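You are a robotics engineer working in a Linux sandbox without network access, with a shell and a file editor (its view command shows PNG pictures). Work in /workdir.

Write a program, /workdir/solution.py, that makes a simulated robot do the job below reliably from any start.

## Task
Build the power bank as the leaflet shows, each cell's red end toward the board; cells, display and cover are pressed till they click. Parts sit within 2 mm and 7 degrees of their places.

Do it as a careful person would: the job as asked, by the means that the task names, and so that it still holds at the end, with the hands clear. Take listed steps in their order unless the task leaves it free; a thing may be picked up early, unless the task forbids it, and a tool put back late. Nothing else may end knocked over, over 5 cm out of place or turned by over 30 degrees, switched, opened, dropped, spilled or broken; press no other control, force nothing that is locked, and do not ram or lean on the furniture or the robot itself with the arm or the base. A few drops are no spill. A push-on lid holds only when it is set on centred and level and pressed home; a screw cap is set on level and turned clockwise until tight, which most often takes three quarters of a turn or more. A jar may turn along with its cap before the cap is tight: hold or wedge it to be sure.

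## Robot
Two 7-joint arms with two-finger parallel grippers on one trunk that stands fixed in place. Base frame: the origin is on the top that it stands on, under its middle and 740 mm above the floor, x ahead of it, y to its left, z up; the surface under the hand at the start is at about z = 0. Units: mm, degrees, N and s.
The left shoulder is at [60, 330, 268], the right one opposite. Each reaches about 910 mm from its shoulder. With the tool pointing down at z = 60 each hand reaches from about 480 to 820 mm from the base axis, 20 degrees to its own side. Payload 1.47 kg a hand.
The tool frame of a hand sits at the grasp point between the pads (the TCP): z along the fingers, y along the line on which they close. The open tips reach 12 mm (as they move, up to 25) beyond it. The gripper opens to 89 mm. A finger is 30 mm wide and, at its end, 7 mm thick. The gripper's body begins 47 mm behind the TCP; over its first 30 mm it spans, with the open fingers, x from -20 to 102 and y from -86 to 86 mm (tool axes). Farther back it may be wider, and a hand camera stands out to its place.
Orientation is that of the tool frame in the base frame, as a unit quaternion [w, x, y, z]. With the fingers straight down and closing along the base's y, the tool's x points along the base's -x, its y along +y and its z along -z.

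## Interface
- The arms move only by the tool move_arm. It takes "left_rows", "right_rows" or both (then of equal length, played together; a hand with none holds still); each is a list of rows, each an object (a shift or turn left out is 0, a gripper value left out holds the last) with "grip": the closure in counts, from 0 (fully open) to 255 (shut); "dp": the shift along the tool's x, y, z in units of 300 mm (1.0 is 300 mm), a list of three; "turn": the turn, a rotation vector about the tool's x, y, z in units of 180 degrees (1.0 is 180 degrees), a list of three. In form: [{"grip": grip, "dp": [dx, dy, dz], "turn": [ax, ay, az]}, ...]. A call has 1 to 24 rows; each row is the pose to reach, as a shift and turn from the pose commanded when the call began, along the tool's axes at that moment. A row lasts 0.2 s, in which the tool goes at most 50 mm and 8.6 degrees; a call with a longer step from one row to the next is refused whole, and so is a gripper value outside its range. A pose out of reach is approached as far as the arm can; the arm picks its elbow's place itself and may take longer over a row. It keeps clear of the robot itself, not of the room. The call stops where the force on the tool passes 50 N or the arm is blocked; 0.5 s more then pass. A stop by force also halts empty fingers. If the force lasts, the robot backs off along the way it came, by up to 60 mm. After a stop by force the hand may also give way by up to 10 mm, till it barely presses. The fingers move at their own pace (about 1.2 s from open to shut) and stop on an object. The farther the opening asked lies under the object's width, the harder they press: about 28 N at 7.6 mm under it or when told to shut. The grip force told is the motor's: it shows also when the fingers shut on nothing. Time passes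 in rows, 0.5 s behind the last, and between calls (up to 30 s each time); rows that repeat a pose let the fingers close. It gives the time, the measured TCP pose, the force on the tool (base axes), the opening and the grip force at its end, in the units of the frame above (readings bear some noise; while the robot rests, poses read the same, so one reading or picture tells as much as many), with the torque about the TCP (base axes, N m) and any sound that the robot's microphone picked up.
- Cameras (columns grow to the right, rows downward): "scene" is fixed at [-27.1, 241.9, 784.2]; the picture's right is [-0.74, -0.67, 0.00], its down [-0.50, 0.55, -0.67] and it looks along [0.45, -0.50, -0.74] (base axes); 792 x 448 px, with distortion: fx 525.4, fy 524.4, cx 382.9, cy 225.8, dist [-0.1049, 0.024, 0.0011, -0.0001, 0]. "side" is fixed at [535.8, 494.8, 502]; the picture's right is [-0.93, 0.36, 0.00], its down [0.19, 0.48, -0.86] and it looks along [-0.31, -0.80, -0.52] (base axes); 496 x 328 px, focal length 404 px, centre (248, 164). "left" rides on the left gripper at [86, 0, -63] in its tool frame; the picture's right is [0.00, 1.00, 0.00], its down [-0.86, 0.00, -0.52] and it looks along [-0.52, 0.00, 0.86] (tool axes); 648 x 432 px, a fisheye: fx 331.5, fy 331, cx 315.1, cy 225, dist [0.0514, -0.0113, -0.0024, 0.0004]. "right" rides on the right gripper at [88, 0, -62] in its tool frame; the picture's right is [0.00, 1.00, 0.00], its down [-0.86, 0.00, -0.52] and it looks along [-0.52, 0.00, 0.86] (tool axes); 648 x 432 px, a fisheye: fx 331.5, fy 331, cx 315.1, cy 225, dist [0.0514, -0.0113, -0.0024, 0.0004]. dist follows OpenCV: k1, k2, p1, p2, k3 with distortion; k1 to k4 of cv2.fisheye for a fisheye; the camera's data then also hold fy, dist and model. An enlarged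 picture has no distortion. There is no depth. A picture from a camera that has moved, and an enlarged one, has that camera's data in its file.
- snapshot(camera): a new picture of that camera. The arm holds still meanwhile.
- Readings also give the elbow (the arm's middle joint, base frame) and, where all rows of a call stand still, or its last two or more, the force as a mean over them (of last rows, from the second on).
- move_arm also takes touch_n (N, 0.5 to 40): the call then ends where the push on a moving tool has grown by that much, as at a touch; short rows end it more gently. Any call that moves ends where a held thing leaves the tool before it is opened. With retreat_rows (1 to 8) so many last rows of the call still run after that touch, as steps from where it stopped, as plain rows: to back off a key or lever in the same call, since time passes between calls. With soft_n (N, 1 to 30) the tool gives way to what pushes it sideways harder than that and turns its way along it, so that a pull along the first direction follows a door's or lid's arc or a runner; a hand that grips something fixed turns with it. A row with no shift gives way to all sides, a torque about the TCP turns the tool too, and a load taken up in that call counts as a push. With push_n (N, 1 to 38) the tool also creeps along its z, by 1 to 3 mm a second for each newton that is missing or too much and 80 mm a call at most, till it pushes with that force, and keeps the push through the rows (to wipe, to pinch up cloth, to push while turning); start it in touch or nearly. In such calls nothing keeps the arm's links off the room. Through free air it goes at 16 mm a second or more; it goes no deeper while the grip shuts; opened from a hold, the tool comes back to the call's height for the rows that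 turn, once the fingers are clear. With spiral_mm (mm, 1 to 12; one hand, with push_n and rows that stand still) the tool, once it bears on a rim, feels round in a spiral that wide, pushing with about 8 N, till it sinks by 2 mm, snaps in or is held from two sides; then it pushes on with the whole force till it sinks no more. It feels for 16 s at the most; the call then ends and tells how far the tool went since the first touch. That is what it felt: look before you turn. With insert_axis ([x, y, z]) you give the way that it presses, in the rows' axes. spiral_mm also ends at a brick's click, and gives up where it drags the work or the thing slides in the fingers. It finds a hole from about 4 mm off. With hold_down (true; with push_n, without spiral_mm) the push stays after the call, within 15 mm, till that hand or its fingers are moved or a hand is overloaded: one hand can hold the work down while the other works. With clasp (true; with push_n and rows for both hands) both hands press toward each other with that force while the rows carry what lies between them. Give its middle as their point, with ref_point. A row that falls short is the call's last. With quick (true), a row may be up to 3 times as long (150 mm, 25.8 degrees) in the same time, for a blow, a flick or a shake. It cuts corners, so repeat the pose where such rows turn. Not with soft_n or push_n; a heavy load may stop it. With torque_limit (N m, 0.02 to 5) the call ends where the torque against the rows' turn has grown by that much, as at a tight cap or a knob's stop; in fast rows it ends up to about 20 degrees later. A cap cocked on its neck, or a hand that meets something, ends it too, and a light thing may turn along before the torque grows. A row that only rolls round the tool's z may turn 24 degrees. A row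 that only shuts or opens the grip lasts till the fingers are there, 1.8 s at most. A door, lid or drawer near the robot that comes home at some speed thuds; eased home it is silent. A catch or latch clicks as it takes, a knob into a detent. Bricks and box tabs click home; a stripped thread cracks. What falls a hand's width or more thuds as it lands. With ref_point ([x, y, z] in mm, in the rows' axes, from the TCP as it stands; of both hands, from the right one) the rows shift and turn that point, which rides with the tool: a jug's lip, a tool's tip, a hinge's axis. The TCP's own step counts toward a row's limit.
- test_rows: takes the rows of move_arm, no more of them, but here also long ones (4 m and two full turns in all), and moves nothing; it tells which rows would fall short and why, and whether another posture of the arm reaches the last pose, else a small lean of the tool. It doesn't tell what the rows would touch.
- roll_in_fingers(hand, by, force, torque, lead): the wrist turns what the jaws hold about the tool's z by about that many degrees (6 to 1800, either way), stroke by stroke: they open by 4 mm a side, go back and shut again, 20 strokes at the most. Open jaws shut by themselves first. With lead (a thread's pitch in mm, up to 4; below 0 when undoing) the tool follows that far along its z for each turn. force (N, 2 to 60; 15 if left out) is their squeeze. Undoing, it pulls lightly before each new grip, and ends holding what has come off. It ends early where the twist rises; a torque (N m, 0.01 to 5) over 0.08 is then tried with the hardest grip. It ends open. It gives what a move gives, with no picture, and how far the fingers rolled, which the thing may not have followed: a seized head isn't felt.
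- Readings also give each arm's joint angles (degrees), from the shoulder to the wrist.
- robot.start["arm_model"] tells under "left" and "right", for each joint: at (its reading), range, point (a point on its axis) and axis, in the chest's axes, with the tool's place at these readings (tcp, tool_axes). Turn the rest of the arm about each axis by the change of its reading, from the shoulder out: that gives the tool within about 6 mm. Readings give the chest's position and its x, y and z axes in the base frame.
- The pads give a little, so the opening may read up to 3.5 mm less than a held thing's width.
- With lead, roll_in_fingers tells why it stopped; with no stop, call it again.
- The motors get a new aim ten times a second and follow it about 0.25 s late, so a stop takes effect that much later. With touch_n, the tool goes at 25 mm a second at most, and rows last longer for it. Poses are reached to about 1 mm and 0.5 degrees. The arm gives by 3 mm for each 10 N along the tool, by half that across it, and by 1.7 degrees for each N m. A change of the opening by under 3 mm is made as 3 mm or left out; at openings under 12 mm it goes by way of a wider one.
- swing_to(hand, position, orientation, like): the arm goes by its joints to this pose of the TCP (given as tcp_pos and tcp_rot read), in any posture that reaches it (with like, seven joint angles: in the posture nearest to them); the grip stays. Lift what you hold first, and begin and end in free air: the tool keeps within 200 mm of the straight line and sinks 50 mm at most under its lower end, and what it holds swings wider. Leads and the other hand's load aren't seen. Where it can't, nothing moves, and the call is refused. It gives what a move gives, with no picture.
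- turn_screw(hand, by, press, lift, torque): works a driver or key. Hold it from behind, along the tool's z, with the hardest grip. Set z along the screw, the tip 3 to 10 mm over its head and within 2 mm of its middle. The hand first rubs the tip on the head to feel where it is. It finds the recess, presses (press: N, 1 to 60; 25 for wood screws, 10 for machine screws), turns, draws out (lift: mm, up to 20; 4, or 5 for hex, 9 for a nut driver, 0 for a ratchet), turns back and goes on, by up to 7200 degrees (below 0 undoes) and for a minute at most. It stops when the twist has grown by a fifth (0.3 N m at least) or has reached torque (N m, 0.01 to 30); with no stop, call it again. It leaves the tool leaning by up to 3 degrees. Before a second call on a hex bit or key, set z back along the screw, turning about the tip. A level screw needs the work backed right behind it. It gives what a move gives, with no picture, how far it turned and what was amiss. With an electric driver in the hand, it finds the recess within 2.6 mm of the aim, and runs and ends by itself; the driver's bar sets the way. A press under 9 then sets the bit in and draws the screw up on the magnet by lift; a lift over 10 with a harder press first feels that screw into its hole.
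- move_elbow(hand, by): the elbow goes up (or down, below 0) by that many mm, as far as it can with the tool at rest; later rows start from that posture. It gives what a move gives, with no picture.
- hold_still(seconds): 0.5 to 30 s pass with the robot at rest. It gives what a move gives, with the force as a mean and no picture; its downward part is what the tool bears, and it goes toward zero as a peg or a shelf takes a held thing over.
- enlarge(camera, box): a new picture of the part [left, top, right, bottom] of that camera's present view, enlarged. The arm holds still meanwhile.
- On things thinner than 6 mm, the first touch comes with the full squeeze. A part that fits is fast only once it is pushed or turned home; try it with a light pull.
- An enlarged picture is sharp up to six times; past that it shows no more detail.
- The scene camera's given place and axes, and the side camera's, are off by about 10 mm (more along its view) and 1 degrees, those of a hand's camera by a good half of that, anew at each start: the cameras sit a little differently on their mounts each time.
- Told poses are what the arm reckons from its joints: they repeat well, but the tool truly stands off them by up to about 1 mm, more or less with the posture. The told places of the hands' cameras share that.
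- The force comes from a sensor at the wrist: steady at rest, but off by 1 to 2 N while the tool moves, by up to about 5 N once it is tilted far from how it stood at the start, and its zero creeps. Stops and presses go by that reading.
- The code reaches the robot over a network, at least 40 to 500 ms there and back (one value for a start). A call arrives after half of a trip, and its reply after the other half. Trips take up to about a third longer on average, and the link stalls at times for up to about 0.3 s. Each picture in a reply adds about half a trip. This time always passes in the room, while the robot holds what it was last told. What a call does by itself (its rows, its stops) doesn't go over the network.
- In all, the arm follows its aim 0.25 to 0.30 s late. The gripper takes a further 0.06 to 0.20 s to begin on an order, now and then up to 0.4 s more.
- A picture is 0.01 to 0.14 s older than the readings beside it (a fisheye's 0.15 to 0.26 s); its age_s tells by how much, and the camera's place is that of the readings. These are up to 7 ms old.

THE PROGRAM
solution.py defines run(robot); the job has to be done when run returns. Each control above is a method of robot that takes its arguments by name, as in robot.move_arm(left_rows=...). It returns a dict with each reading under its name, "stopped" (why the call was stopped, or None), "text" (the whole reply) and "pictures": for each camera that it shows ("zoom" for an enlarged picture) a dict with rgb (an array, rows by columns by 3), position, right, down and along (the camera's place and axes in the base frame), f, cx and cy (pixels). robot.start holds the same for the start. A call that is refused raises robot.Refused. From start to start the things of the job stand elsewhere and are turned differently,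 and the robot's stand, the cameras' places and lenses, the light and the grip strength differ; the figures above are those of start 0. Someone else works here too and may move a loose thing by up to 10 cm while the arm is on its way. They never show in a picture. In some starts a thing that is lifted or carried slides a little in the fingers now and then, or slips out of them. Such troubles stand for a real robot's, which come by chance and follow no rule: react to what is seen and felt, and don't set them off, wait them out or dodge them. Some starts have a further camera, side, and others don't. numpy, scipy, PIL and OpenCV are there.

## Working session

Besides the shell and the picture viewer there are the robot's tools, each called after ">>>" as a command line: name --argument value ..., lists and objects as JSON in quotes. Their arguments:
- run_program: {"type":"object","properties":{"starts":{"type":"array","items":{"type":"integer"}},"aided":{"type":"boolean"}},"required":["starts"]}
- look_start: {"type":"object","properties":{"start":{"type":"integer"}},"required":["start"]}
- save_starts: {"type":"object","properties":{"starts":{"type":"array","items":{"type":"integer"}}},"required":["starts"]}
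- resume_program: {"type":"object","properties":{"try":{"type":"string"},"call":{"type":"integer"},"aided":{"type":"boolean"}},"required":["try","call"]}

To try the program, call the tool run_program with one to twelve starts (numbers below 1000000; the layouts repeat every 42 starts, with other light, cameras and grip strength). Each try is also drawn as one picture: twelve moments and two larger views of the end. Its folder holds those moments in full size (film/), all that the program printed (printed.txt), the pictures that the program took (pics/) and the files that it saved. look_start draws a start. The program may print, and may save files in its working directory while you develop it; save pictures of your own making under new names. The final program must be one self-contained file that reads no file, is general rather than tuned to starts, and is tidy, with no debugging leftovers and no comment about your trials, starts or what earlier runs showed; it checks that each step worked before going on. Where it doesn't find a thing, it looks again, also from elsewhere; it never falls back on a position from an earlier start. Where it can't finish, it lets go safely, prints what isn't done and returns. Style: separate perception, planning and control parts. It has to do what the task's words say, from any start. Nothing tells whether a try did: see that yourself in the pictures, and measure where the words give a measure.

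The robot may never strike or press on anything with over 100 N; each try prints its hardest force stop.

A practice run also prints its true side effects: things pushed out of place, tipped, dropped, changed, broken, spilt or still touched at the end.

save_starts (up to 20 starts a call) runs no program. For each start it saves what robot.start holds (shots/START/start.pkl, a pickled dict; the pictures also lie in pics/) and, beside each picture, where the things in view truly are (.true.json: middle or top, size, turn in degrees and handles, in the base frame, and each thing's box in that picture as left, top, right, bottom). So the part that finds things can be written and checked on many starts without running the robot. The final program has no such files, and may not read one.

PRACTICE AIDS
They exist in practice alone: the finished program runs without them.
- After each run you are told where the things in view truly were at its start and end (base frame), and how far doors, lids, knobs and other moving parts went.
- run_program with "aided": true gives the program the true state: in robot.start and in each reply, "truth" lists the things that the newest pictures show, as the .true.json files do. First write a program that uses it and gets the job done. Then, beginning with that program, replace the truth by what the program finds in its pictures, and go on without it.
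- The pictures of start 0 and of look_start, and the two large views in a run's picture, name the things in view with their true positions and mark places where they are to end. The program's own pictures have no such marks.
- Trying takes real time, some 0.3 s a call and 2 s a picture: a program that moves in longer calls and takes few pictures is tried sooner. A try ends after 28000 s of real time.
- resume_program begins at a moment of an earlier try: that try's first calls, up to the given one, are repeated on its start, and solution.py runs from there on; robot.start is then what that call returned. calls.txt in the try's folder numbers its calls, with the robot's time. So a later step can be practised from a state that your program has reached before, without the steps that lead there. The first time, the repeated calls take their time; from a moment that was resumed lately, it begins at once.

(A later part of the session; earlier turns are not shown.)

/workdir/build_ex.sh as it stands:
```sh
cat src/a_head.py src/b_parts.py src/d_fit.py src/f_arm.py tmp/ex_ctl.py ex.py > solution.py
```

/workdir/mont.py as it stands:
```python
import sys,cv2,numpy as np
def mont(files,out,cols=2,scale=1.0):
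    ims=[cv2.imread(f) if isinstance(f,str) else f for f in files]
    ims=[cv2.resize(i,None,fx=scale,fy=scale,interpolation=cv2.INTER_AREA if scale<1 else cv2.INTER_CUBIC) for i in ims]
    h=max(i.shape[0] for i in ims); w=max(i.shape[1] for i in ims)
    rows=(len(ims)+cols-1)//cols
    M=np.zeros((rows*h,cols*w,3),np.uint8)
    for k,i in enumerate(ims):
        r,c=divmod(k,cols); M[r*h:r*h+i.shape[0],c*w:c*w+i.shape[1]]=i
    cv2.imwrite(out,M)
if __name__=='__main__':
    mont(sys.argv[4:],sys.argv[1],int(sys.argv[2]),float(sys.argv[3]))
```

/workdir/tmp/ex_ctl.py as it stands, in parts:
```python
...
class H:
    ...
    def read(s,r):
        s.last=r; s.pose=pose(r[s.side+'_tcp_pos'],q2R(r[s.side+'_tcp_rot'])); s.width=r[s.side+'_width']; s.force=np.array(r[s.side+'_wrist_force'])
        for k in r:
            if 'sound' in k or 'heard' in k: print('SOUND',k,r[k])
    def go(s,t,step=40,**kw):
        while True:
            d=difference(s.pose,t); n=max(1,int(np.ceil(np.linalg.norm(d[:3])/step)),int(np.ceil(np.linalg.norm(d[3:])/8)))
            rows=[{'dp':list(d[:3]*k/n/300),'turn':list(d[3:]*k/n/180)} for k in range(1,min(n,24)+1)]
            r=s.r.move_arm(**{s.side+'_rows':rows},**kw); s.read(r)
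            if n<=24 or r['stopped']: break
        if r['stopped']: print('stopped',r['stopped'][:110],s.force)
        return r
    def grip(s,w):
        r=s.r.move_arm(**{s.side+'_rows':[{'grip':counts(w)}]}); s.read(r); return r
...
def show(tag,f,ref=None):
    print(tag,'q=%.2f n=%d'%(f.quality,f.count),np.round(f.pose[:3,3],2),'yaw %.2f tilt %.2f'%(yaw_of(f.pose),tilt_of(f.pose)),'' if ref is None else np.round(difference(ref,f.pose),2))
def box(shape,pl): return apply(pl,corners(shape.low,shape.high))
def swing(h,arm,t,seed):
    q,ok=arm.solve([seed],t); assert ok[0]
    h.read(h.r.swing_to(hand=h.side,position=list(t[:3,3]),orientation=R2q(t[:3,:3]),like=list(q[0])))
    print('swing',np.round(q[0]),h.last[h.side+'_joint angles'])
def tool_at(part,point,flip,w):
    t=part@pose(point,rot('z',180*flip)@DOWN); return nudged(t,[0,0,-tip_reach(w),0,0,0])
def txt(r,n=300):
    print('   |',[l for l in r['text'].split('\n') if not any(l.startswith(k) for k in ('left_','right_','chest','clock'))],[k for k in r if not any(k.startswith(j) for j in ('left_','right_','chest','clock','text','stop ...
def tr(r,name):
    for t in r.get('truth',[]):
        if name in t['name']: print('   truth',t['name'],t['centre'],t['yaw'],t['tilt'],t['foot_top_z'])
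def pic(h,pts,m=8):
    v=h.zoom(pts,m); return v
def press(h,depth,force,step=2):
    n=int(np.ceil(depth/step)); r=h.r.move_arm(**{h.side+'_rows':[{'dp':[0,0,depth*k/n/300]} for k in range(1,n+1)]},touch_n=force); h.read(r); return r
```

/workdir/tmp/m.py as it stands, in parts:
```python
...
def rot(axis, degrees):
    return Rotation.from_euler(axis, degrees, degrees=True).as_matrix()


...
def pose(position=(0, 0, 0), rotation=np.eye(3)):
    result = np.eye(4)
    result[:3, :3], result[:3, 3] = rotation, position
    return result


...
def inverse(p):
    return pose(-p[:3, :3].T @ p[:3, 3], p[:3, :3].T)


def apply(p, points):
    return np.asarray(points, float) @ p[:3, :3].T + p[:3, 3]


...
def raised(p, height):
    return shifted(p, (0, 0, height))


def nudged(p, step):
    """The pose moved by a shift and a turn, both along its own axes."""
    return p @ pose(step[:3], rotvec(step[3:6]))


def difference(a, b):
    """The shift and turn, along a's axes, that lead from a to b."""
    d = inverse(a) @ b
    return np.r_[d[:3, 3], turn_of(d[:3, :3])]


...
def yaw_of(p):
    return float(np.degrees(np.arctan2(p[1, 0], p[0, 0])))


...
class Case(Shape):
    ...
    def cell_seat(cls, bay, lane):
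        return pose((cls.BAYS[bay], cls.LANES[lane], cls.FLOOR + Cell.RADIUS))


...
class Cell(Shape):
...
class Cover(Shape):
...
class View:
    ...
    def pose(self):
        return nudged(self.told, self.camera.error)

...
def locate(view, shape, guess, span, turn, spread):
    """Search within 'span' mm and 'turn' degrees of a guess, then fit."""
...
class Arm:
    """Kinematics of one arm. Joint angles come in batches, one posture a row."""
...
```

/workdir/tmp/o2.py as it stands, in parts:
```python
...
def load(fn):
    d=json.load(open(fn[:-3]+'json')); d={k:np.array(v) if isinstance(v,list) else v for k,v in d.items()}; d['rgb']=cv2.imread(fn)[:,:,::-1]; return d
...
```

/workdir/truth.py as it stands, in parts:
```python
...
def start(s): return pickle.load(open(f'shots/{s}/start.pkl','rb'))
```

View /workdir/tmp/a.png

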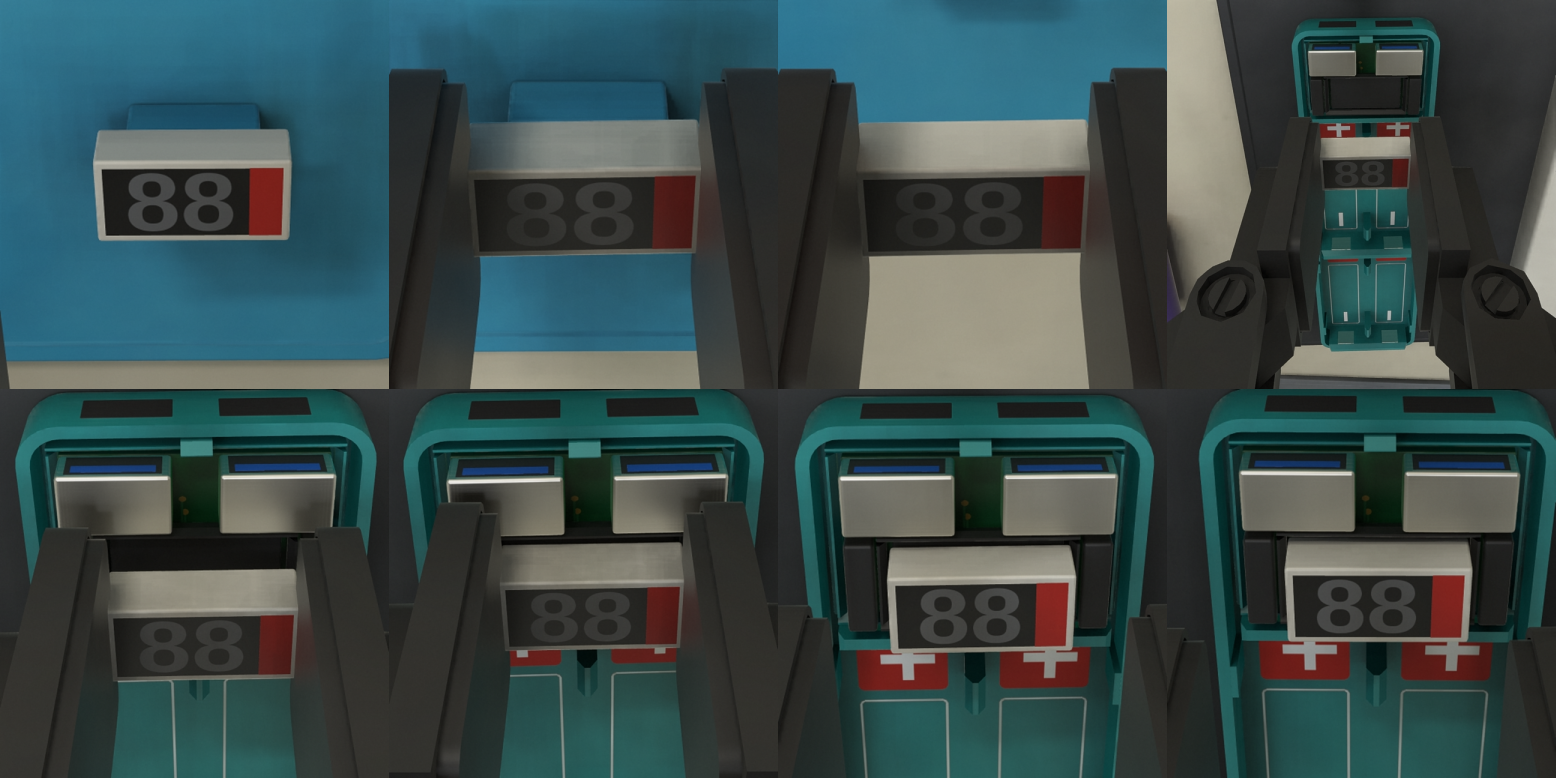

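```bash
cd /workdir; sed -i "s/if not any(l.startswith(k) for k in ('left_','right_','chest','clock'))\],.*/if not any(l.startswith(k) for k in ('left','right','chest','clock','stopped in row'))])/" tmp/ex_ctl.py; cat > ex.py <<'E'
def do_cell(robot,A,arm,cell,case,bay,lane,drop,flip,off=(0,0,0),content=()):
    CS,C=Case(content),Cell()
    cell=pose(cell[:3,3],rot('z',yaw_of(cell)))
    g=tool_at(cell,(0,0,-3),flip,18.4); A.go(raised(A.pose,110-A.pose[2,3])); A.grip(36)
    A.go(raised(g,80)); v=pic(A,box(C,cell)); f=locate(v,C,cell,4,4,(5,5,.3,.01,3,5)); show('cell',f); cell=f.pose
    g=tool_at(cell,(0,0,-3),flip,18.4); A.go(raised(g,20)); A.go(g)
    r=A.grip(0); print(A.width,r['right_finger_force'],A.force)
    rel=inverse(A.pose)@cell
    A.go(raised(A.pose,55)); v=pic(A,box(C,A.pose@rel)); f=locate(v,C,A.pose@rel,2,3,(3,.3,.3,.01,1,.3)); show('held1',f,A.pose@rel); rel=inverse(A.pose)@f.pose
    seat=case@Case.cell_seat(bay,lane); t=seat@inverse(rel)
    A.go(raised(t,45)); v=pic(A,box(CS,case)); f=locate(v,CS,case,3,2,(3,3,.5,.1,.1,2)); show('case',f,case); case=f.pose
    seat=case@Case.cell_seat(bay,lane); t=nudged(seat,[*off,0,0,0])@inverse(rel)
    A.go(raised(t,15)); print('above',np.round(difference(t,A.pose),2)); pic(A,box(C,seat),15)
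    r=press(A,15-drop,3); print('down',r['stopped'] is not None,np.round(difference(t,A.pose),2),A.force); pic(A,box(C,seat),15)
    r=A.grip(22); print('opened',A.width,A.force); txt(r); A.go(raised(t,35)); v=pic(A,box(C,seat),15); show('set',locate(v,C,raised(seat,2),2,3,(3,3,3,.01,3,5)),seat)
    A.grip(0); p=tool_at(seat,(0,0,9.2),flip,0); A.go(raised(p,10))
    for F in (3,8,15,25):
        r=press(A,12,F); print('press',F,np.round(difference(p,A.pose),2),A.force)
    A.go(raised(p,25)); A.grip(36); v=pic(A,box(C,seat),15); show('seated',locate(v,C,seat,2,3,(3,3,3,.01,3,5)),seat)
    r=robot.snapshot(camera='right'); tr(r,'cell'); tr(r,'case')
    return case
def run(robot):
    A=H(robot,'right'); arm=Arm(pickle.load(open('/workdir/shots/23/start.pkl','rb')),'right')
    err,case,T,_=pickle.load(open('/workdir/runs/010_start23/state.pkl','rb')); A.cam.error=err
    cells=T['purple cell']; near=lambda x,y: min(cells,key=lambda c:np.hypot(c[0,3]-x,c[1,3]-y))
    case=do_cell(robot,A,arm,near(264,-171),case,0,0,0,0)
    case=do_cell(robot,A,arm,near(182,-104),case,0,1,11.5,0)
    pickle.dump((A.cam.error,case,T,A.log),open('state.pkl','wb'))
E
sh build_ex.sh
```

```text
(no output)
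```

>>> resume_program --try "010_start23" --call 54 --aided true

```text
start 23: the program ran to its end; ended at 122 s after 57 calls; force stops 0; side effects: none; picture: runs/011_start23/film.png
truly, at the start (base frame, mm): power bank case middle [362.0, -138.0, 10.0], turned -90.0 degrees; charger board middle [288.0, 98.0, 14.0], turned -106.0 degrees; purple cell middle [182.0, -104.0, 9.0], turned -38.0 degrees; purple cell middle [255.0, -258.0, 9.0], turned 15.0 degrees; purple cell middle [264.0, -171.0, 9.0], turned -94.0 degrees; purple cell middle [436.0, -391.0, 11.0], turned -151.0 degrees; charge display middle [359.0, 78.0, 14.0], turned -106.0 degrees; power bank cover middle [454.0, -138.0, 10.0], turned -90.0 degrees; small parts mat middle [321.0, 88.0, 5.0], turned -106.0 degrees; cell mat middle [384.0, -332.0, 4.0], turned -97.0 degrees; scrap tray middle [399.0, 213.0, 11.0], turned -90.0 degrees; power bank leaflet middle [631.0, -91.0, 133.0], turned -93.0 degrees; black work mat middle [404.0, -138.0, 2.0], turned -90.0 degrees; phone cover middle [369.0, 398.0, 29.0], turned -90.0 degrees
truly, at the end (base frame, mm): power bank case middle [362.0, -137.0, 10.0], turned -91.0 degrees; charger board middle [364.0, -66.0, 14.0], turned -91.0 degrees; purple cell middle [374.0, -116.0, 14.0], turned -91.0 degrees; purple cell middle [255.0, -258.0, 9.0], turned 15.0 degrees; purple cell middle [352.0, -116.0, 14.0], turned -91.0 degrees; purple cell middle [436.0, -391.0, 11.0], turned -151.0 degrees; charge display middle [364.0, -70.0, 19.0], turned -91.0 degrees; power bank cover middle [455.0, -138.0, 10.0], turned -90.0 degrees; black work mat middle [405.0, -137.0, 2.0], turned -90.0 degrees; small parts mat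 middle [321.0, 88.0, 5.0], turned -106.0 degrees; cell mat middle [384.0, -332.0, 4.0], turned -97.0 degrees; power bank leaflet middle [631.0, -91.0, 133.0], turned -93.0 degrees; phone cover middle [369.0, 398.0, 29.0], turned -90.0 degrees; scrap tray middle [399.0, 213.0, 11.0], turned -90.0 degrees; blue battery middle [429.0, 590.0, 14.0], turned -90.0 degrees; green parts mat middle [389.0, 590.0, 5.0], turned -90.0 degrees
  63.59] yaw -93.64 tilt 0.17 [-0.14  0.31 -0.23  0.   -0.25  0.31]
case q=0.62 n=432 [ 363.06 -135.39    2.36] yaw -90.38 tilt 0.08 [-0.63  1.4   0.49  0.    0.02 -0.48]
above [  0.04  -0.31 -14.62   0.2   -0.24   0.09]
down True [-0.31 -0.45 -6.12  0.2  -0.24  0.09] [-0.3 -0.8 -1. ]
opened 22.0 [-0.3 -0.9 -0.2]
   | []
set q=0.86 n=171 [ 351.74 -115.03   19.18] yaw -90.42 tilt 0.05 [ 0.49 -0.39  5.61 -0.   -0.09 -0.05]
press 3 [-0.32  0.89 -6.42  0.04 -0.06 -0.38] [ 0.2 -0.7  0.6]
SOUND heard snap
press 8 [-0.43  1.29 -0.62  0.04 -0.06 -0.38] [ 0.1 -0.3  1. ]
press 15 [-0.53  1.49 -0.52  0.21 -0.06 -0.38] [-0.7 -0.9  2. ]
press 25 [-0.32  1.79 -0.51  0.04 -0.06 -0.38] [ 0.2 -0.5  1.9]
seated q=0.79 n=171 [ 352.12 -115.91   12.28] yaw -90.29 tilt 1.28 [ 1.39 -0.02 -1.3  -0.   -1.34  0.09]
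   truth purple cell [182.0, -104.0, 9.0] -38.0 0 [0.0, 18.0]
   truth purple cell [255.0, -258.0, 9.0] 15.0 162 [-2.0, 21.0]
   truth purple cell [353.0, -116.0, 14.0] -90.0 21 [2.0, 26.0]
   truth purple cell [436.0, -391.0, 11.0] -151.0 7 [-1.0, 23.0]
   truth cell mat [384.0, -332.0, 4.0] -97.0 0 [0.0, 8.0]
   truth power bank case [363.0, -137.0, 10.0] -91.0 0 [3.0, 16.0]
cell q=0.99 n=171 [ 181.86 -102.32    8.82] yaw -38.18 tilt 0.08 
18.0 27.8 [-0.1 -0.6  0.2]
held1 q=0.92 n=104 [ 182.09 -101.69   63.99] yaw -37.85 tilt 0.28 [-0.07  1.25  0.37 -0.   -0.36  0.33]
case q=0.46 n=423 [ 362.9  -135.94    2.16] yaw -90.61 tilt 0.08 [ 0.55 -0.16 -0.2   0.02 -0.01 -0.23]
above [ -0.21  -0.89 -15.31  -0.23   0.52  -0.17]
down False [  0.18  -0.1  -12.11  -0.23   0.52  -0.17] [-0.2 -1.  -0.6]
opened 22.0 [ 1.2 -0.8  0.5]
   | []
set q=0.87 n=171 [ 373.52 -114.72   21.08] yaw -90.59 tilt 0.15 [-0.54 -0.64  7.7  -0.    0.09  0.01]
press 3 [-0.2   0.09 -6.8  -0.1  -0.05 -0.12] [ 0.  -0.9 -0.2]
press 8 [ 0.01  0.79 -5.4  -0.1  -0.05 -0.12] [-0.2 -0.5  0.2]
SOUND heard snap
press 15 [-0.2   0.88 -0.5  -0.1  -0.05 -0.12] [-0.3 -0.7  1.7]
press 25 [-0.3   0.58 -0.3  -0.1  -0.05 -0.12] [-1.8 -1.2  3.1]
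seated q=0.74 n=171 [ 374.   -114.82   13.36] yaw -90.72 tilt 0.59 [-0.44 -0.16 -0.03  0.   -0.64 -0.12]
   truth purple cell [374.0, -116.0, 14.0] -91.0 19 [2.0, 25.0]
   truth purple cell [255.0, -258.0, 9.0] 15.0 162 [-2.0, 21.0]
   truth purple cell [352.0, -116.0, 14.0] -91.0 22 [2.0, 26.0]
   truth purple cell [436.0, -391.0, 11.0] -151.0 7 [-1.0, 23.0]
   truth cell mat [384.0, -332.0, 4.0] -97.0 0 [0.0, 8.0]
   truth power bank case [362.0, -137.0, 10.0] -91.0 0 [3.0, 16.0]
```

```bash
cd /workdir; cat runs/011_start23/printed.txt; python3 mont.py tmp/a.png 5 0.48 runs/011_start23/pics/*zoom.png; cat runs/011_start23/calls.txt | tail -1
```

```text
cell q=0.99 n=171 [ 263.85 -170.17    9.12] yaw -93.95 tilt 0.08 
18.0 28.0 [ 0.4 -1.1 -0.3]
held1 q=0.95 n=96 [ 264.26 -170.26   63.59] yaw -93.64 tilt 0.17 [-0.14  0.31 -0.23  0.   -0.25  0.31]
case q=0.62 n=432 [ 363.06 -135.39    2.36] yaw -90.38 tilt 0.08 [-0.63  1.4   0.49  0.    0.02 -0.48]
above [  0.04  -0.31 -14.62   0.2   -0.24   0.09]
down True [-0.31 -0.45 -6.12  0.2  -0.24  0.09] [-0.3 -0.8 -1. ]
opened 22.0 [-0.3 -0.9 -0.2]
   | []
set q=0.86 n=171 [ 351.74 -115.03   19.18] yaw -90.42 tilt 0.05 [ 0.49 -0.39  5.61 -0.   -0.09 -0.05]
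press 3 [-0.32  0.89 -6.42  0.04 -0.06 -0.38] [ 0.2 -0.7  0.6]
SOUND heard snap
press 8 [-0.43  1.29 -0.62  0.04 -0.06 -0.38] [ 0.1 -0.3  1. ]
press 15 [-0.53  1.49 -0.52  0.21 -0.06 -0.38] [-0.7 -0.9  2. ]
press 25 [-0.32  1.79 -0.51  0.04 -0.06 -0.38] [ 0.2 -0.5  1.9]
seated q=0.79 n=171 [ 352.12 -115.91   12.28] yaw -90.29 tilt 1.28 [ 1.39 -0.02 -1.3  -0.   -1.34  0.09]
   truth purple cell [182.0, -104.0, 9.0] -38.0 0 [0.0, 18.0]
   truth purple cell [255.0, -258.0, 9.0] 15.0 162 [-2.0, 21.0]
   truth purple cell [353.0, -116.0, 14.0] -90.0 21 [2.0, 26.0]
   truth purple cell [436.0, -391.0, 11.0] -151.0 7 [-1.0, 23.0]
   truth cell mat [384.0, -332.0, 4.0] -97.0 0 [0.0, 8.0]
   truth power bank case [363.0, -137.0, 10.0] -91.0 0 [3.0, 16.0]
cell q=0.99 n=171 [ 181.86 -102.32    8.82] yaw -38.18 tilt 0.08 
18.0 27.8 [-0.1 -0.6  0.2]
held1 q=0.92 n=104 [ 182.09 -101.69   63.99] yaw -37.85 tilt 0.28 [-0.07  1.25  0.37 -0.   -0.36  0.33]
case q=0.46 n=423 [ 362.9  -135.94    2.16] yaw -90.61 tilt 0.08 [ 0.55 -0.16 -0.2   0.02 -0.01 -0.23]
above [ -0.21  -0.89 -15.31  -0.23   0.52  -0.17]
down False [  0.18  -0.1  -12.11  -0.23   0.52  -0.17] [-0.2 -1.  -0.6]
opened 22.0 [ 1.2 -0.8  0.5]
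   | []
set q=0.87 n=171 [ 373.52 -114.72   21.08] yaw -90.59 tilt 0.15 [-0.54 -0.64  7.7  -0.    0.09  0.01]
press 3 [-0.2   0.09 -6.8  -0.1  -0.05 -0.12] [ 0.  -0.9 -0.2]
press 8 [ 0.01  0.79 -5.4  -0.1  -0.05 -0.12] [-0.2 -0.5  0.2]
SOUND heard snap
press 15 [-0.2   0.88 -0.5  -0.1  -0.05 -0.12] [-0.3 -0.7  1.7]
press 25 [-0.3   0.58 -0.3  -0.1  -0.05 -0.12] [-1.8 -1.2  3.1]
seated q=0.74 n=171 [ 374.   -114.82   13.36] yaw -90.72 tilt 0.59 [-0.44 -0.16 -0.03  0.   -0.64 -0.12]
   truth purple cell [374.0, -116.0, 14.0] -91.0 19 [2.0, 25.0]
   truth purple cell [255.0, -258.0, 9.0] 15.0 162 [-2.0, 21.0]
   truth purple cell [352.0, -116.0, 14.0] -91.0 22 [2.0, 26.0]
   truth purple cell [436.0, -391.0, 11.0] -151.0 7 [-1.0, 23.0]
   truth cell mat [384.0, -332.0, 4.0] -97.0 0 [0.0, 8.0]
   truth power bank case [362.0, -137.0, 10.0] -91.0 0 [3.0, 16.0]
111 121.5 s snapshot
```

View /workdir/tmp/a.png

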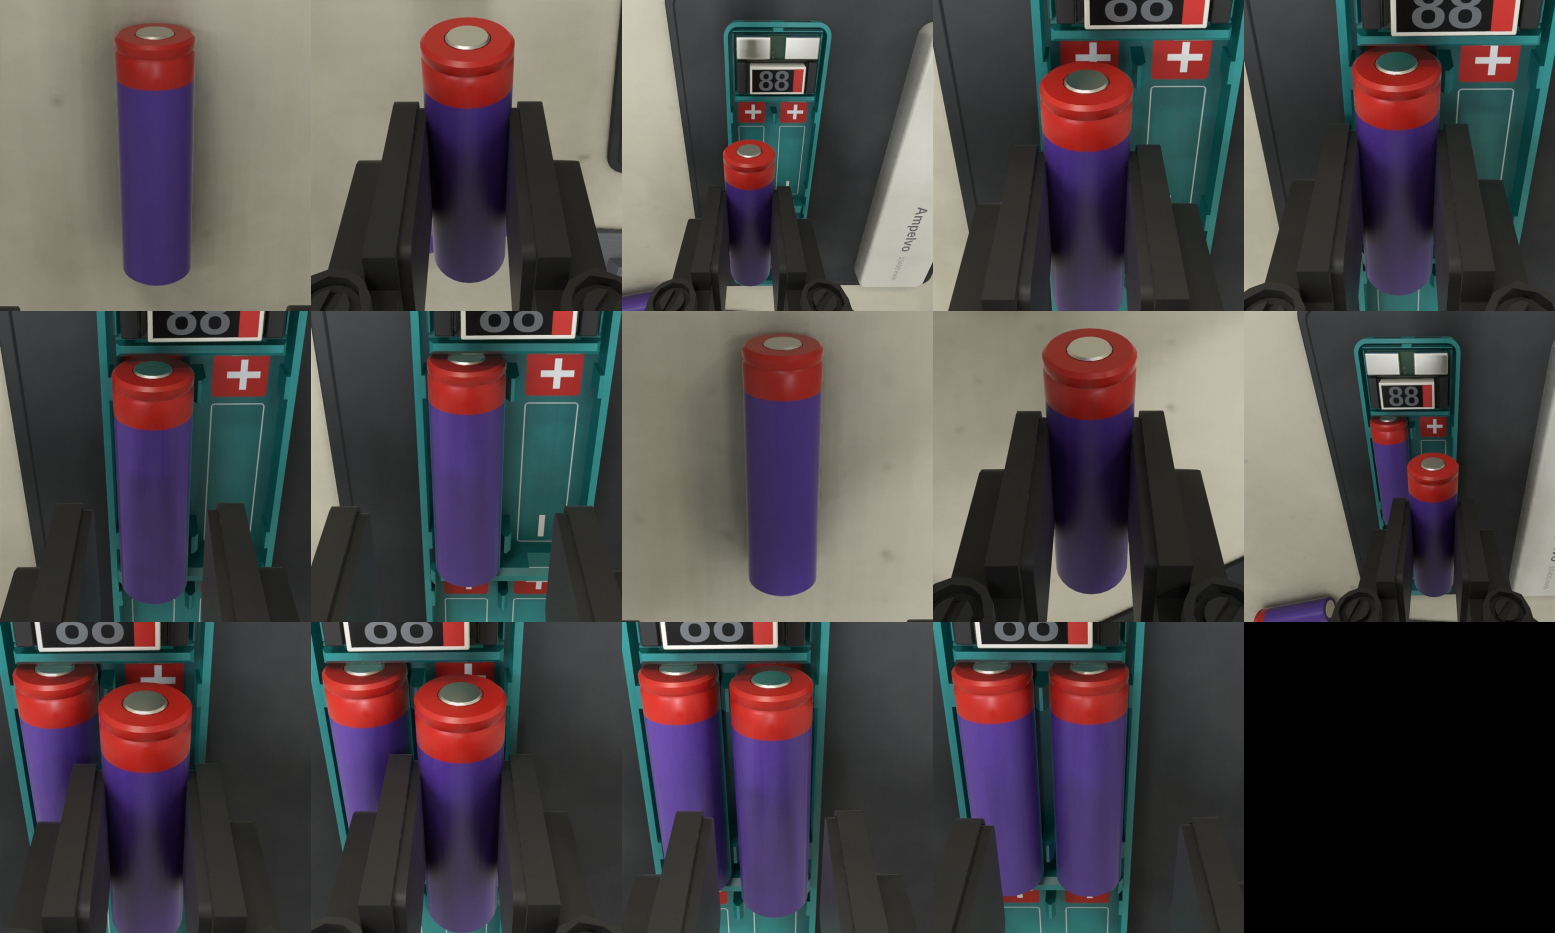

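```bash
cd /workdir; python3 - <<'E'
s=open('ex.py').read()
i=s.index('def run(')
s=s[:i].replace("for F in (3,8,15,25)","for F in (3,20)")+'''def run(robot):
    A=H(robot,'right'); arm=Arm(pickle.load(open('/workdir/shots/23/start.pkl','rb')),'right')
    err,case,T,_=pickle.load(open('/workdir/runs/011_start23/state.pkl','rb')); A.cam.error=err
    cells=T['purple cell']; near=lambda x,y: min(cells,key=lambda c:np.hypot(c[0,3]-x,c[1,3]-y))
    content=[((-84,-18,0),(-59,18,14)),((-73,-12,0),(-60,12,20)),((-53,-20,0),(12,20,19))]
    case=do_cell(robot,A,arm,near(255,-258),case,1,0,0,0,(1.8,0,0),content)
    case=do_cell(robot,A,arm,near(436,-391),case,1,1,11.5,0,(-1.5,1.5,0),content)
    pickle.dump((A.cam.error,case,T,A.log),open('state.pkl','wb'))
'''
open('ex.py','w').write(s)
E
sh build_ex.sh
```

```text
(no output)
```

>>> resume_program --try "011_start23" --call 111 --aided true

```text
start 23: the program ran to its end; ended at 184 s after 53 calls; force stops 1, the hardest at 50 N; side effects: none; picture: runs/012_start23/film.png
truly, at the start (base frame, mm): power bank case middle [362.0, -138.0, 10.0], turned -90.0 degrees; charger board middle [288.0, 98.0, 14.0], turned -106.0 degrees; purple cell middle [182.0, -104.0, 9.0], turned -38.0 degrees; purple cell middle [255.0, -258.0, 9.0], turned 15.0 degrees; purple cell middle [264.0, -171.0, 9.0], turned -94.0 degrees; purple cell middle [436.0, -391.0, 11.0], turned -151.0 degrees; charge display middle [359.0, 78.0, 14.0], turned -106.0 degrees; power bank cover middle [454.0, -138.0, 10.0], turned -90.0 degrees; small parts mat middle [321.0, 88.0, 5.0], turned -106.0 degrees; cell mat middle [384.0, -332.0, 4.0], turned -97.0 degrees; scrap tray middle [399.0, 213.0, 11.0], turned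 -90.0 degrees; power bank leaflet middle [631.0, -91.0, 133.0], turned -93.0 degrees; black work mat middle [404.0, -138.0, 2.0], turned -90.0 degrees; phone cover middle [369.0, 398.0, 29.0], turned -90.0 degrees
truly, at the end (base frame, mm): power bank case middle [363.0, -137.0, 10.0], turned -91.0 degrees; charger board middle [364.0, -66.0, 14.0], turned -91.0 degrees; purple cell middle [140.0, -139.0, 9.0], turned -43.0 degrees; purple cell middle [248.0, -231.0, 9.0], turned 15.0 degrees; purple cell middle [353.0, -116.0, 14.0], turned -90.0 degrees; purple cell middle [374.0, -187.0, 14.0], turned -91.0 degrees; charge display middle [364.0, -70.0, 19.0], turned -90.0 degrees; power bank cover middle [455.0, -138.0, 10.0], turned -90.0 degrees; black work mat middle [405.0, -138.0, 2.0], turned -90.0 degrees; cell mat middle [384.0, -332.0, 4.0], turned -97.0 degrees; power bank leaflet middle [631.0, -91.0, 133.0], turned -93.0 degrees; small parts mat middle [321.0, 88.0, 5.0], turned -106.0 degrees; phone cover middle [369.0, 398.0, 29.0], turned -90.0 degrees; blue battery middle [429.0, 590.0, 14.0], turned -90.0 degrees; green parts mat middle [389.0, 590.0, 5.0], turned -90.0 degrees; orange phone leaflet middle [633.0, 398.0, 133.0], turned -90.0 degrees
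se is now t [ 0.  -0.5  0. ]
held1 q=0.00 n=97 [ 255.04 -254.25   38.05] yaw 18.73 tilt 0.40 [ 2.1   2.1  -0.   -0.   -0.    3.76]
case q=0.96 n=426 [ 362.86 -135.93    2.01] yaw -90.67 tilt 0.06 [-0.   -0.03 -0.14 -0.01 -0.02 -0.07]
above [ -0.95   0.04 -14.84  -0.09  -0.09   0.24]
down False [-0.56  0.03 -0.23 -0.17  0.    0.24] [-0.1 -0.1  0.2]
opened 22.0 [-0.2 -0.1  0.2]
   | ['hardest press of base, trunk or arm so far: 42 N', 'stops so far: 4, the hardest at 50 N']
set q=0.52 n=141 [ 351.02 -187.59   14.63] yaw -88.89 tilt 7.96 [ 1.79 -0.18  1.45  0.   -7.99  1.78]
press 3 [0.62 0.1  1.69 0.13 0.05 0.22] [ 0.2 -0.5  0.2]
press 20 [ 5.100e-01 -1.000e-02  1.319e+01  1.300e-01  5.000e-02  2.200e-01] [-0.1 -0.3  0. ]
seated q=0.38 n=171 [ 350.47 -187.77   14.48] yaw -90.07 tilt 16.14 [  1.97  -0.73   1.3    0.   -16.17   0.6 ]
   truth purple cell [140.0, -139.0, 9.0] -43.0 34 [-3.0, 22.0]
   truth purple cell [248.0, -231.0, 9.0] 15.0 0 [0.0, 18.0]
   truth purple cell [353.0, -116.0, 14.0] -90.0 21 [2.0, 26.0]
   truth purple cell [436.0, -391.0, 11.0] -151.0 7 [-1.0, 23.0]
   truth cell mat [384.0, -332.0, 4.0] -97.0 0 [0.0, 8.0]
   truth power bank case [363.0, -137.0, 10.0] -91.0 0 [3.0, 16.0]
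cell q=0.99 n=171 [ 436.45 -390.     11.15] yaw -151.14 tilt 4.00 
18.0 28.3 [-0.1 -0.7  0.2]
held1 q=0.95 n=95 [ 436.49 -390.26   66.12] yaw -151.17 tilt 3.99 [-0.43  0.02 -0.07 -0.   -0.33 -0.14]
case q=0.85 n=384 [ 362.67 -136.18    2.11] yaw -90.69 tilt 0.06 [ 0.26 -0.19  0.09 -0.    0.   -0.02]
above [ -0.24   0.34 -15.5   -0.05  -0.15   0.09]
down False [ -0.16   0.24 -11.9   -0.05   0.02   0.25] [ 0.  -0.9  0.3]
opened 22.0 [-0.1 -0.8  0.8]
   | ['hardest press of base, trunk or arm so far: 42 N', 'stops so far: 4, the hardest at 50 N']
set q=0.75 n=171 [ 373.62 -184.93   20.46] yaw -90.76 tilt 1.37 [-1.4   0.5   7.18 -0.    1.33 -0.08]
press 3 [ 0.25  0.52 -6.8  -0.04 -0.27  0.12] [ 0.  -0.4  0.2]
SOUND heard snap
press 20 [ 0.36  1.62 -0.2  -0.12 -0.19 -0.04] [-2.9 -2.9 14.4]
seated q=0.86 n=171 [ 373.59 -186.48   12.86] yaw -90.46 tilt 0.56 [ 0.15  0.49 -0.43 -0.   -0.59  0.23]
   truth purple cell [140.0, -139.0, 9.0] -43.0 34 [-3.0, 22.0]
   truth purple cell [248.0, -231.0, 9.0] 15.0 0 [0.0, 18.0]
   truth purple cell [353.0, -116.0, 14.0] -90.0 22 [2.0, 26.0]
   truth purple cell [374.0, -187.0, 14.0] -91.0 17 [3.0, 25.0]
   truth cell mat [384.0, -332.0, 4.0] -97.0 0 [0.0, 8.0]
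   truth power bank case [363.0, -137.0, 10.0] -91.0 0 [3.0, 16.0]
```

```bash
cd /workdir; grep -v truth runs/012_start23/printed.txt; python3 mont.py tmp/a.png 5 0.48 runs/012_start23/pics/*zoom.png; cat runs/012_start23/calls.txt | tail -1
```

```text
stopped stopped in row 3 (right hand): the arm was blocked (forearm on something outside); the commanded pose is now t [ 0.  -0.8  0. ]
cell q=0.90 n=81 [ 255.13 -255.87    8.82] yaw 14.74 tilt 0.04 
stopped stopped in row 3 (right hand): the arm was blocked (forearm on something outside); the commanded pose is now t [-0.1 -0.5  0.1]
stopped stopped in row 5 (right hand): the force on the tool passed its limit at 50 N (the readings are from after the [-0.3 -0.4 -0.2]
0.0 22.3 [ 0.  -0.8  0.3]
stopped stopped in row 2 (right hand): the arm was blocked (forearm on something outside); the commanded pose is now t [ 0.  -0.5  0. ]
held1 q=0.00 n=97 [ 255.04 -254.25   38.05] yaw 18.73 tilt 0.40 [ 2.1   2.1  -0.   -0.   -0.    3.76]
case q=0.96 n=426 [ 362.86 -135.93    2.01] yaw -90.67 tilt 0.06 [-0.   -0.03 -0.14 -0.01 -0.02 -0.07]
above [ -0.95   0.04 -14.84  -0.09  -0.09   0.24]
down False [-0.56  0.03 -0.23 -0.17  0.    0.24] [-0.1 -0.1  0.2]
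opened 22.0 [-0.2 -0.1  0.2]
   | ['hardest press of base, trunk or arm so far: 42 N', 'stops so far: 4, the hardest at 50 N']
set q=0.52 n=141 [ 351.02 -187.59   14.63] yaw -88.89 tilt 7.96 [ 1.79 -0.18  1.45  0.   -7.99  1.78]
press 3 [0.62 0.1  1.69 0.13 0.05 0.22] [ 0.2 -0.5  0.2]
press 20 [ 5.100e-01 -1.000e-02  1.319e+01  1.300e-01  5.000e-02  2.200e-01] [-0.1 -0.3  0. ]
seated q=0.38 n=171 [ 350.47 -187.77   14.48] yaw -90.07 tilt 16.14 [  1.97  -0.73   1.3    0.   -16.17   0.6 ]
cell q=0.99 n=171 [ 436.45 -390.     11.15] yaw -151.14 tilt 4.00 
18.0 28.3 [-0.1 -0.7  0.2]
held1 q=0.95 n=95 [ 436.49 -390.26   66.12] yaw -151.17 tilt 3.99 [-0.43  0.02 -0.07 -0.   -0.33 -0.14]
case q=0.85 n=384 [ 362.67 -136.18    2.11] yaw -90.69 tilt 0.06 [ 0.26 -0.19  0.09 -0.    0.   -0.02]
above [ -0.24   0.34 -15.5   -0.05  -0.15   0.09]
down False [ -0.16   0.24 -11.9   -0.05   0.02   0.25] [ 0.  -0.9  0.3]
opened 22.0 [-0.1 -0.8  0.8]
   | ['hardest press of base, trunk or arm so far: 42 N', 'stops so far: 4, the hardest at 50 N']
set q=0.75 n=171 [ 373.62 -184.93   20.46] yaw -90.76 tilt 1.37 [-1.4   0.5   7.18 -0.    1.33 -0.08]
press 3 [ 0.25  0.52 -6.8  -0.04 -0.27  0.12] [ 0.  -0.4  0.2]
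SOUND heard snap
press 20 [ 0.36  1.62 -0.2  -0.12 -0.19 -0.04] [-2.9 -2.9 14.4]
seated q=0.86 n=171 [ 373.59 -186.48   12.86] yaw -90.46 tilt 0.56 [ 0.15  0.49 -0.43 -0.   -0.59  0.23]
164 183.7 s snapshot
```

View /workdir/tmp/a.png

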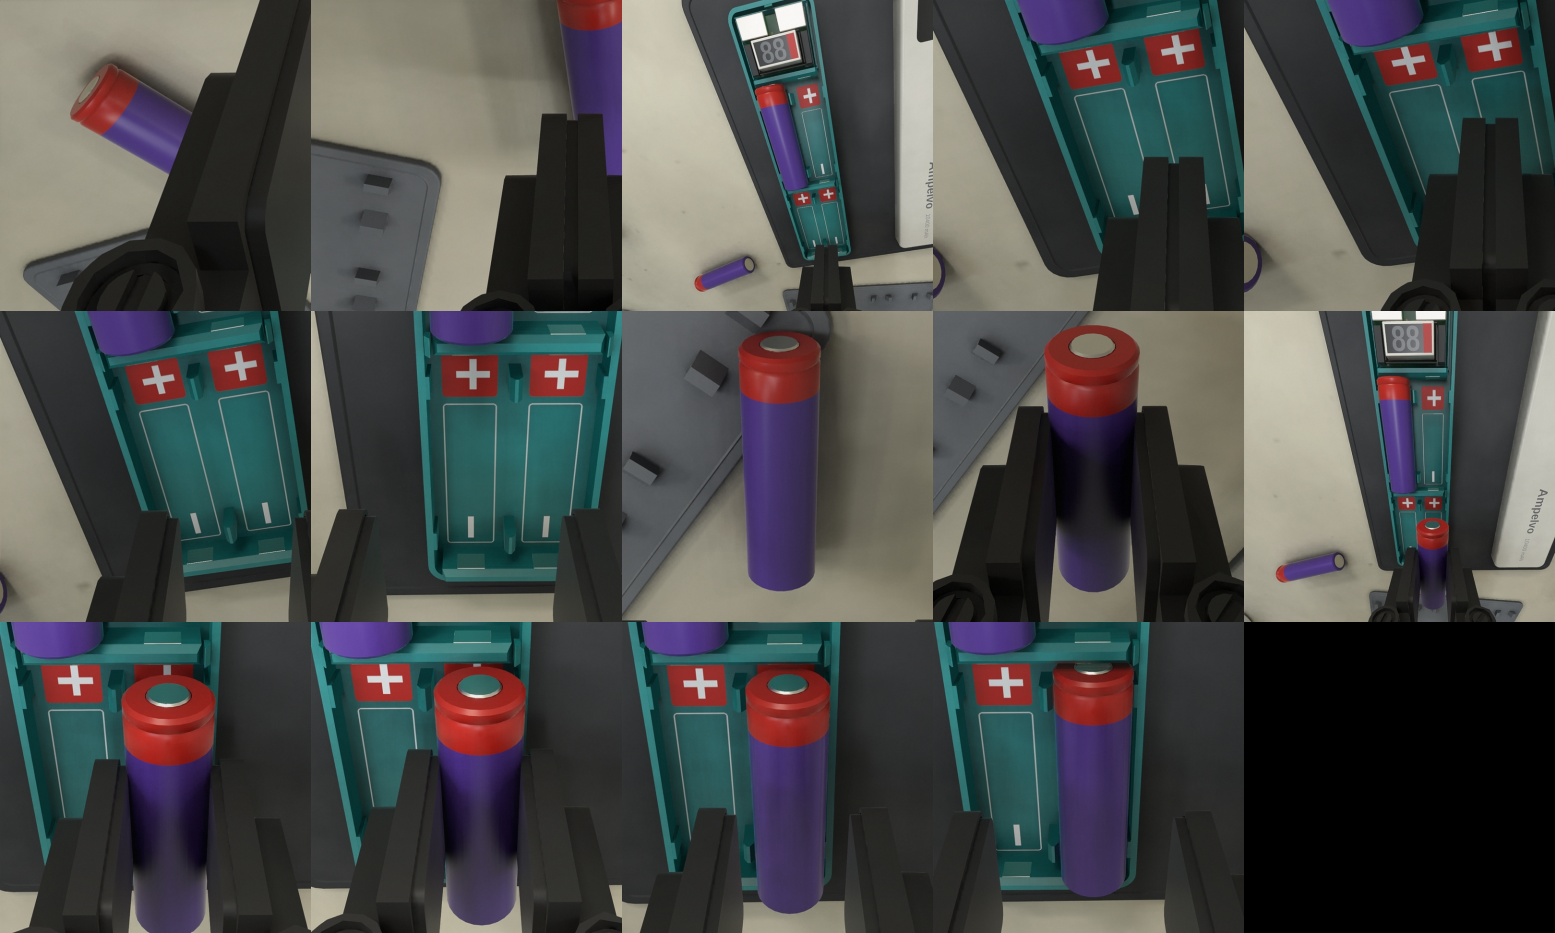

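View /workdir/runs/012_start23/film.png

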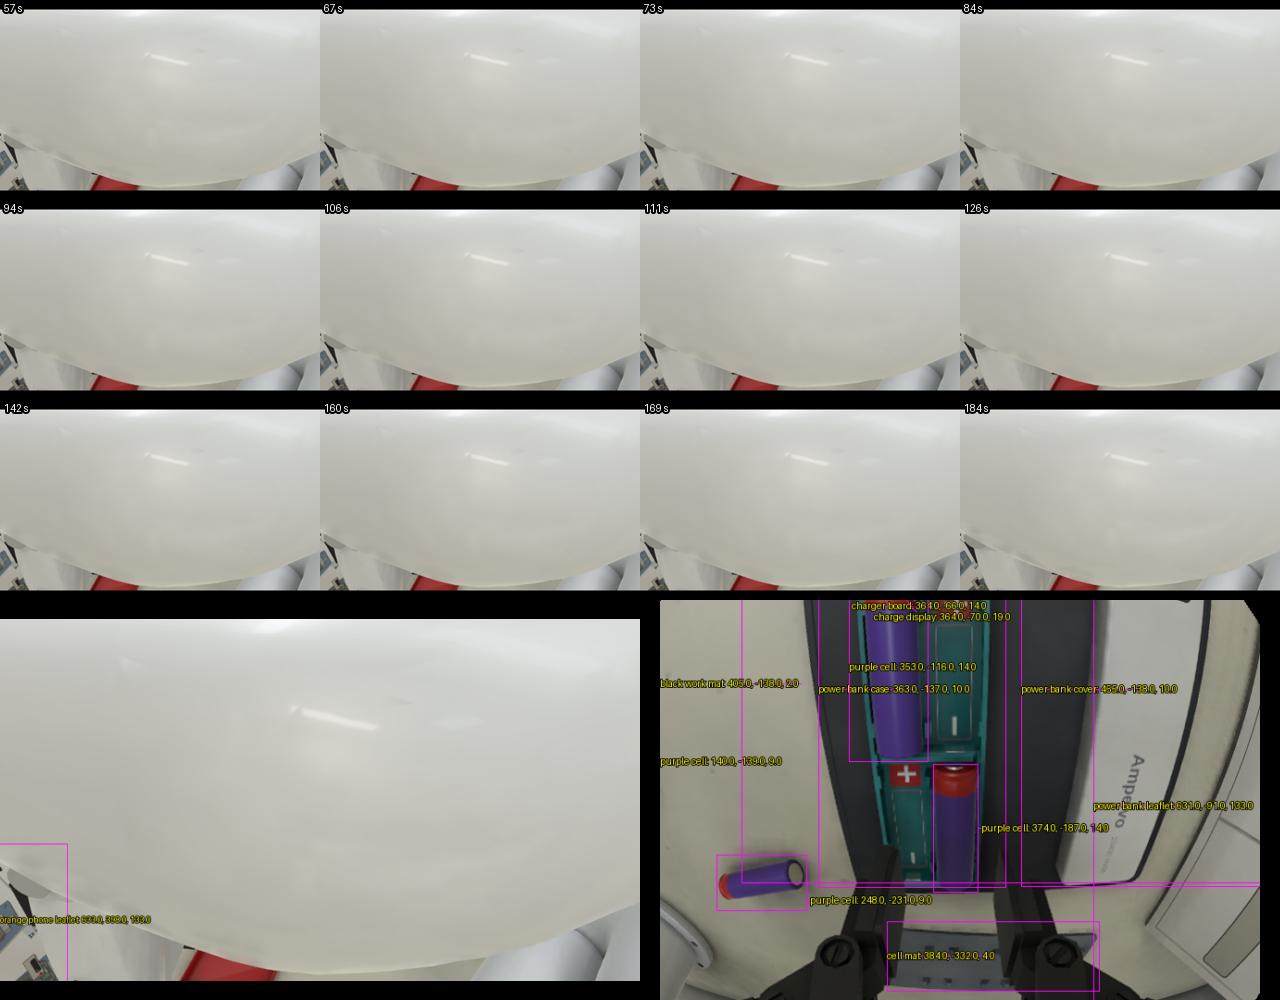

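```bash
cd /workdir; cat > ex.py <<'E'
def run(robot):
    A=H(robot,'right'); arm=Arm(pickle.load(open('/workdir/shots/23/start.pkl','rb')),'right')
    err,case,T,_=pickle.load(open('/workdir/runs/012_start23/state.pkl','rb')); A.cam.error=err
    content=[((-84,-18,0),(-59,18,14)),((-73,-12,0),(-60,12,20)),((-53,-20,0),(12,0,19)),((17,0,0),(83,20,19))]
    CS,C=Case(content),Cover(); cover=T['power bank cover'][0]
    A.go(raised(A.pose,60)); A.grip(62)
    g=tool_at(cover,(0,0,3.5),0,47)
    swing(A,arm,raised(g,100),[-10,0,30,110,0,70,-60])
    v=pic(A,box(C,cover)); f=locate(v,C,cover,4,3,(5,5,.5,.3,.3,5)); show('cover',f); cover=f.pose
    g=tool_at(cover,(0,0,3.5),0,47); A.go(raised(g,20)); A.go(g)
    r=A.grip(0); print(A.width,r['right_finger_force'],A.force)
    rel=inverse(A.pose)@cover
    A.go(raised(A.pose,45)); v=pic(A,box(C,A.pose@rel)); f=locate(v,C,A.pose@rel,2,2,(3,.5,.5,.3,1,.5)); show('held1',f,A.pose@rel); rel=inverse(A.pose)@f.pose
    seat=case@Case.COVER_SEAT; t=seat@inverse(rel)
    A.go(raised(nudged(t,[0,60,0,0,0,0]),45)); v=pic(A,box(CS,case)); f=locate(v,CS,case,3,2,(3,3,.5,.1,.1,2)); show('case',f,case)
    A.go(raised(t,40)); v=pic(A,box(CS,case));  v=pic(A,apply(case,[[-90,-25,0],[-50,25,50]]))
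    A.go(raised(t,15)); print('above',np.round(difference(t,A.pose),2)); pic(A,apply(case,[[-90,-25,0],[-50,25,30]]))
    r=press(A,17,3); print('down',r['stopped'] is not None,np.round(difference(t,A.pose),2),A.force); pic(A,apply(case,[[-90,-25,0],[-50,25,30]]))
    r=A.grip(56); print('opened',A.width,A.force); txt(r); A.go(raised(t,60)); v=pic(A,box(C,seat),15); show('set',locate(v,C,raised(seat,2),2,3,(3,3,3,2,2,5)),seat)
    A.grip(0)
    for x in (0,-60,60):
        p=tool_at(seat,(x,0,13),0,0); A.go(raised(p,10))
        for F in (3,8,15,25,35):
            r=press(A,12,F); print('press',x,F,np.round(difference(p,A.pose),2),A.force)
        A.go(raised(p,10))
    A.go(raised(t,60)); A.grip(60); v=pic(A,box(C,seat),15); show('seated',locate(v,C,seat,2,3,(3,3,3,2,2,5)),seat)
    r=robot.snapshot(camera='right'); tr(r,'cover'); tr(r,'case')
    pickle.dump((A.cam.error,case,T,A.log),open('state.pkl','wb'))
E
sh build_ex.sh
```

```text
(no output)
```

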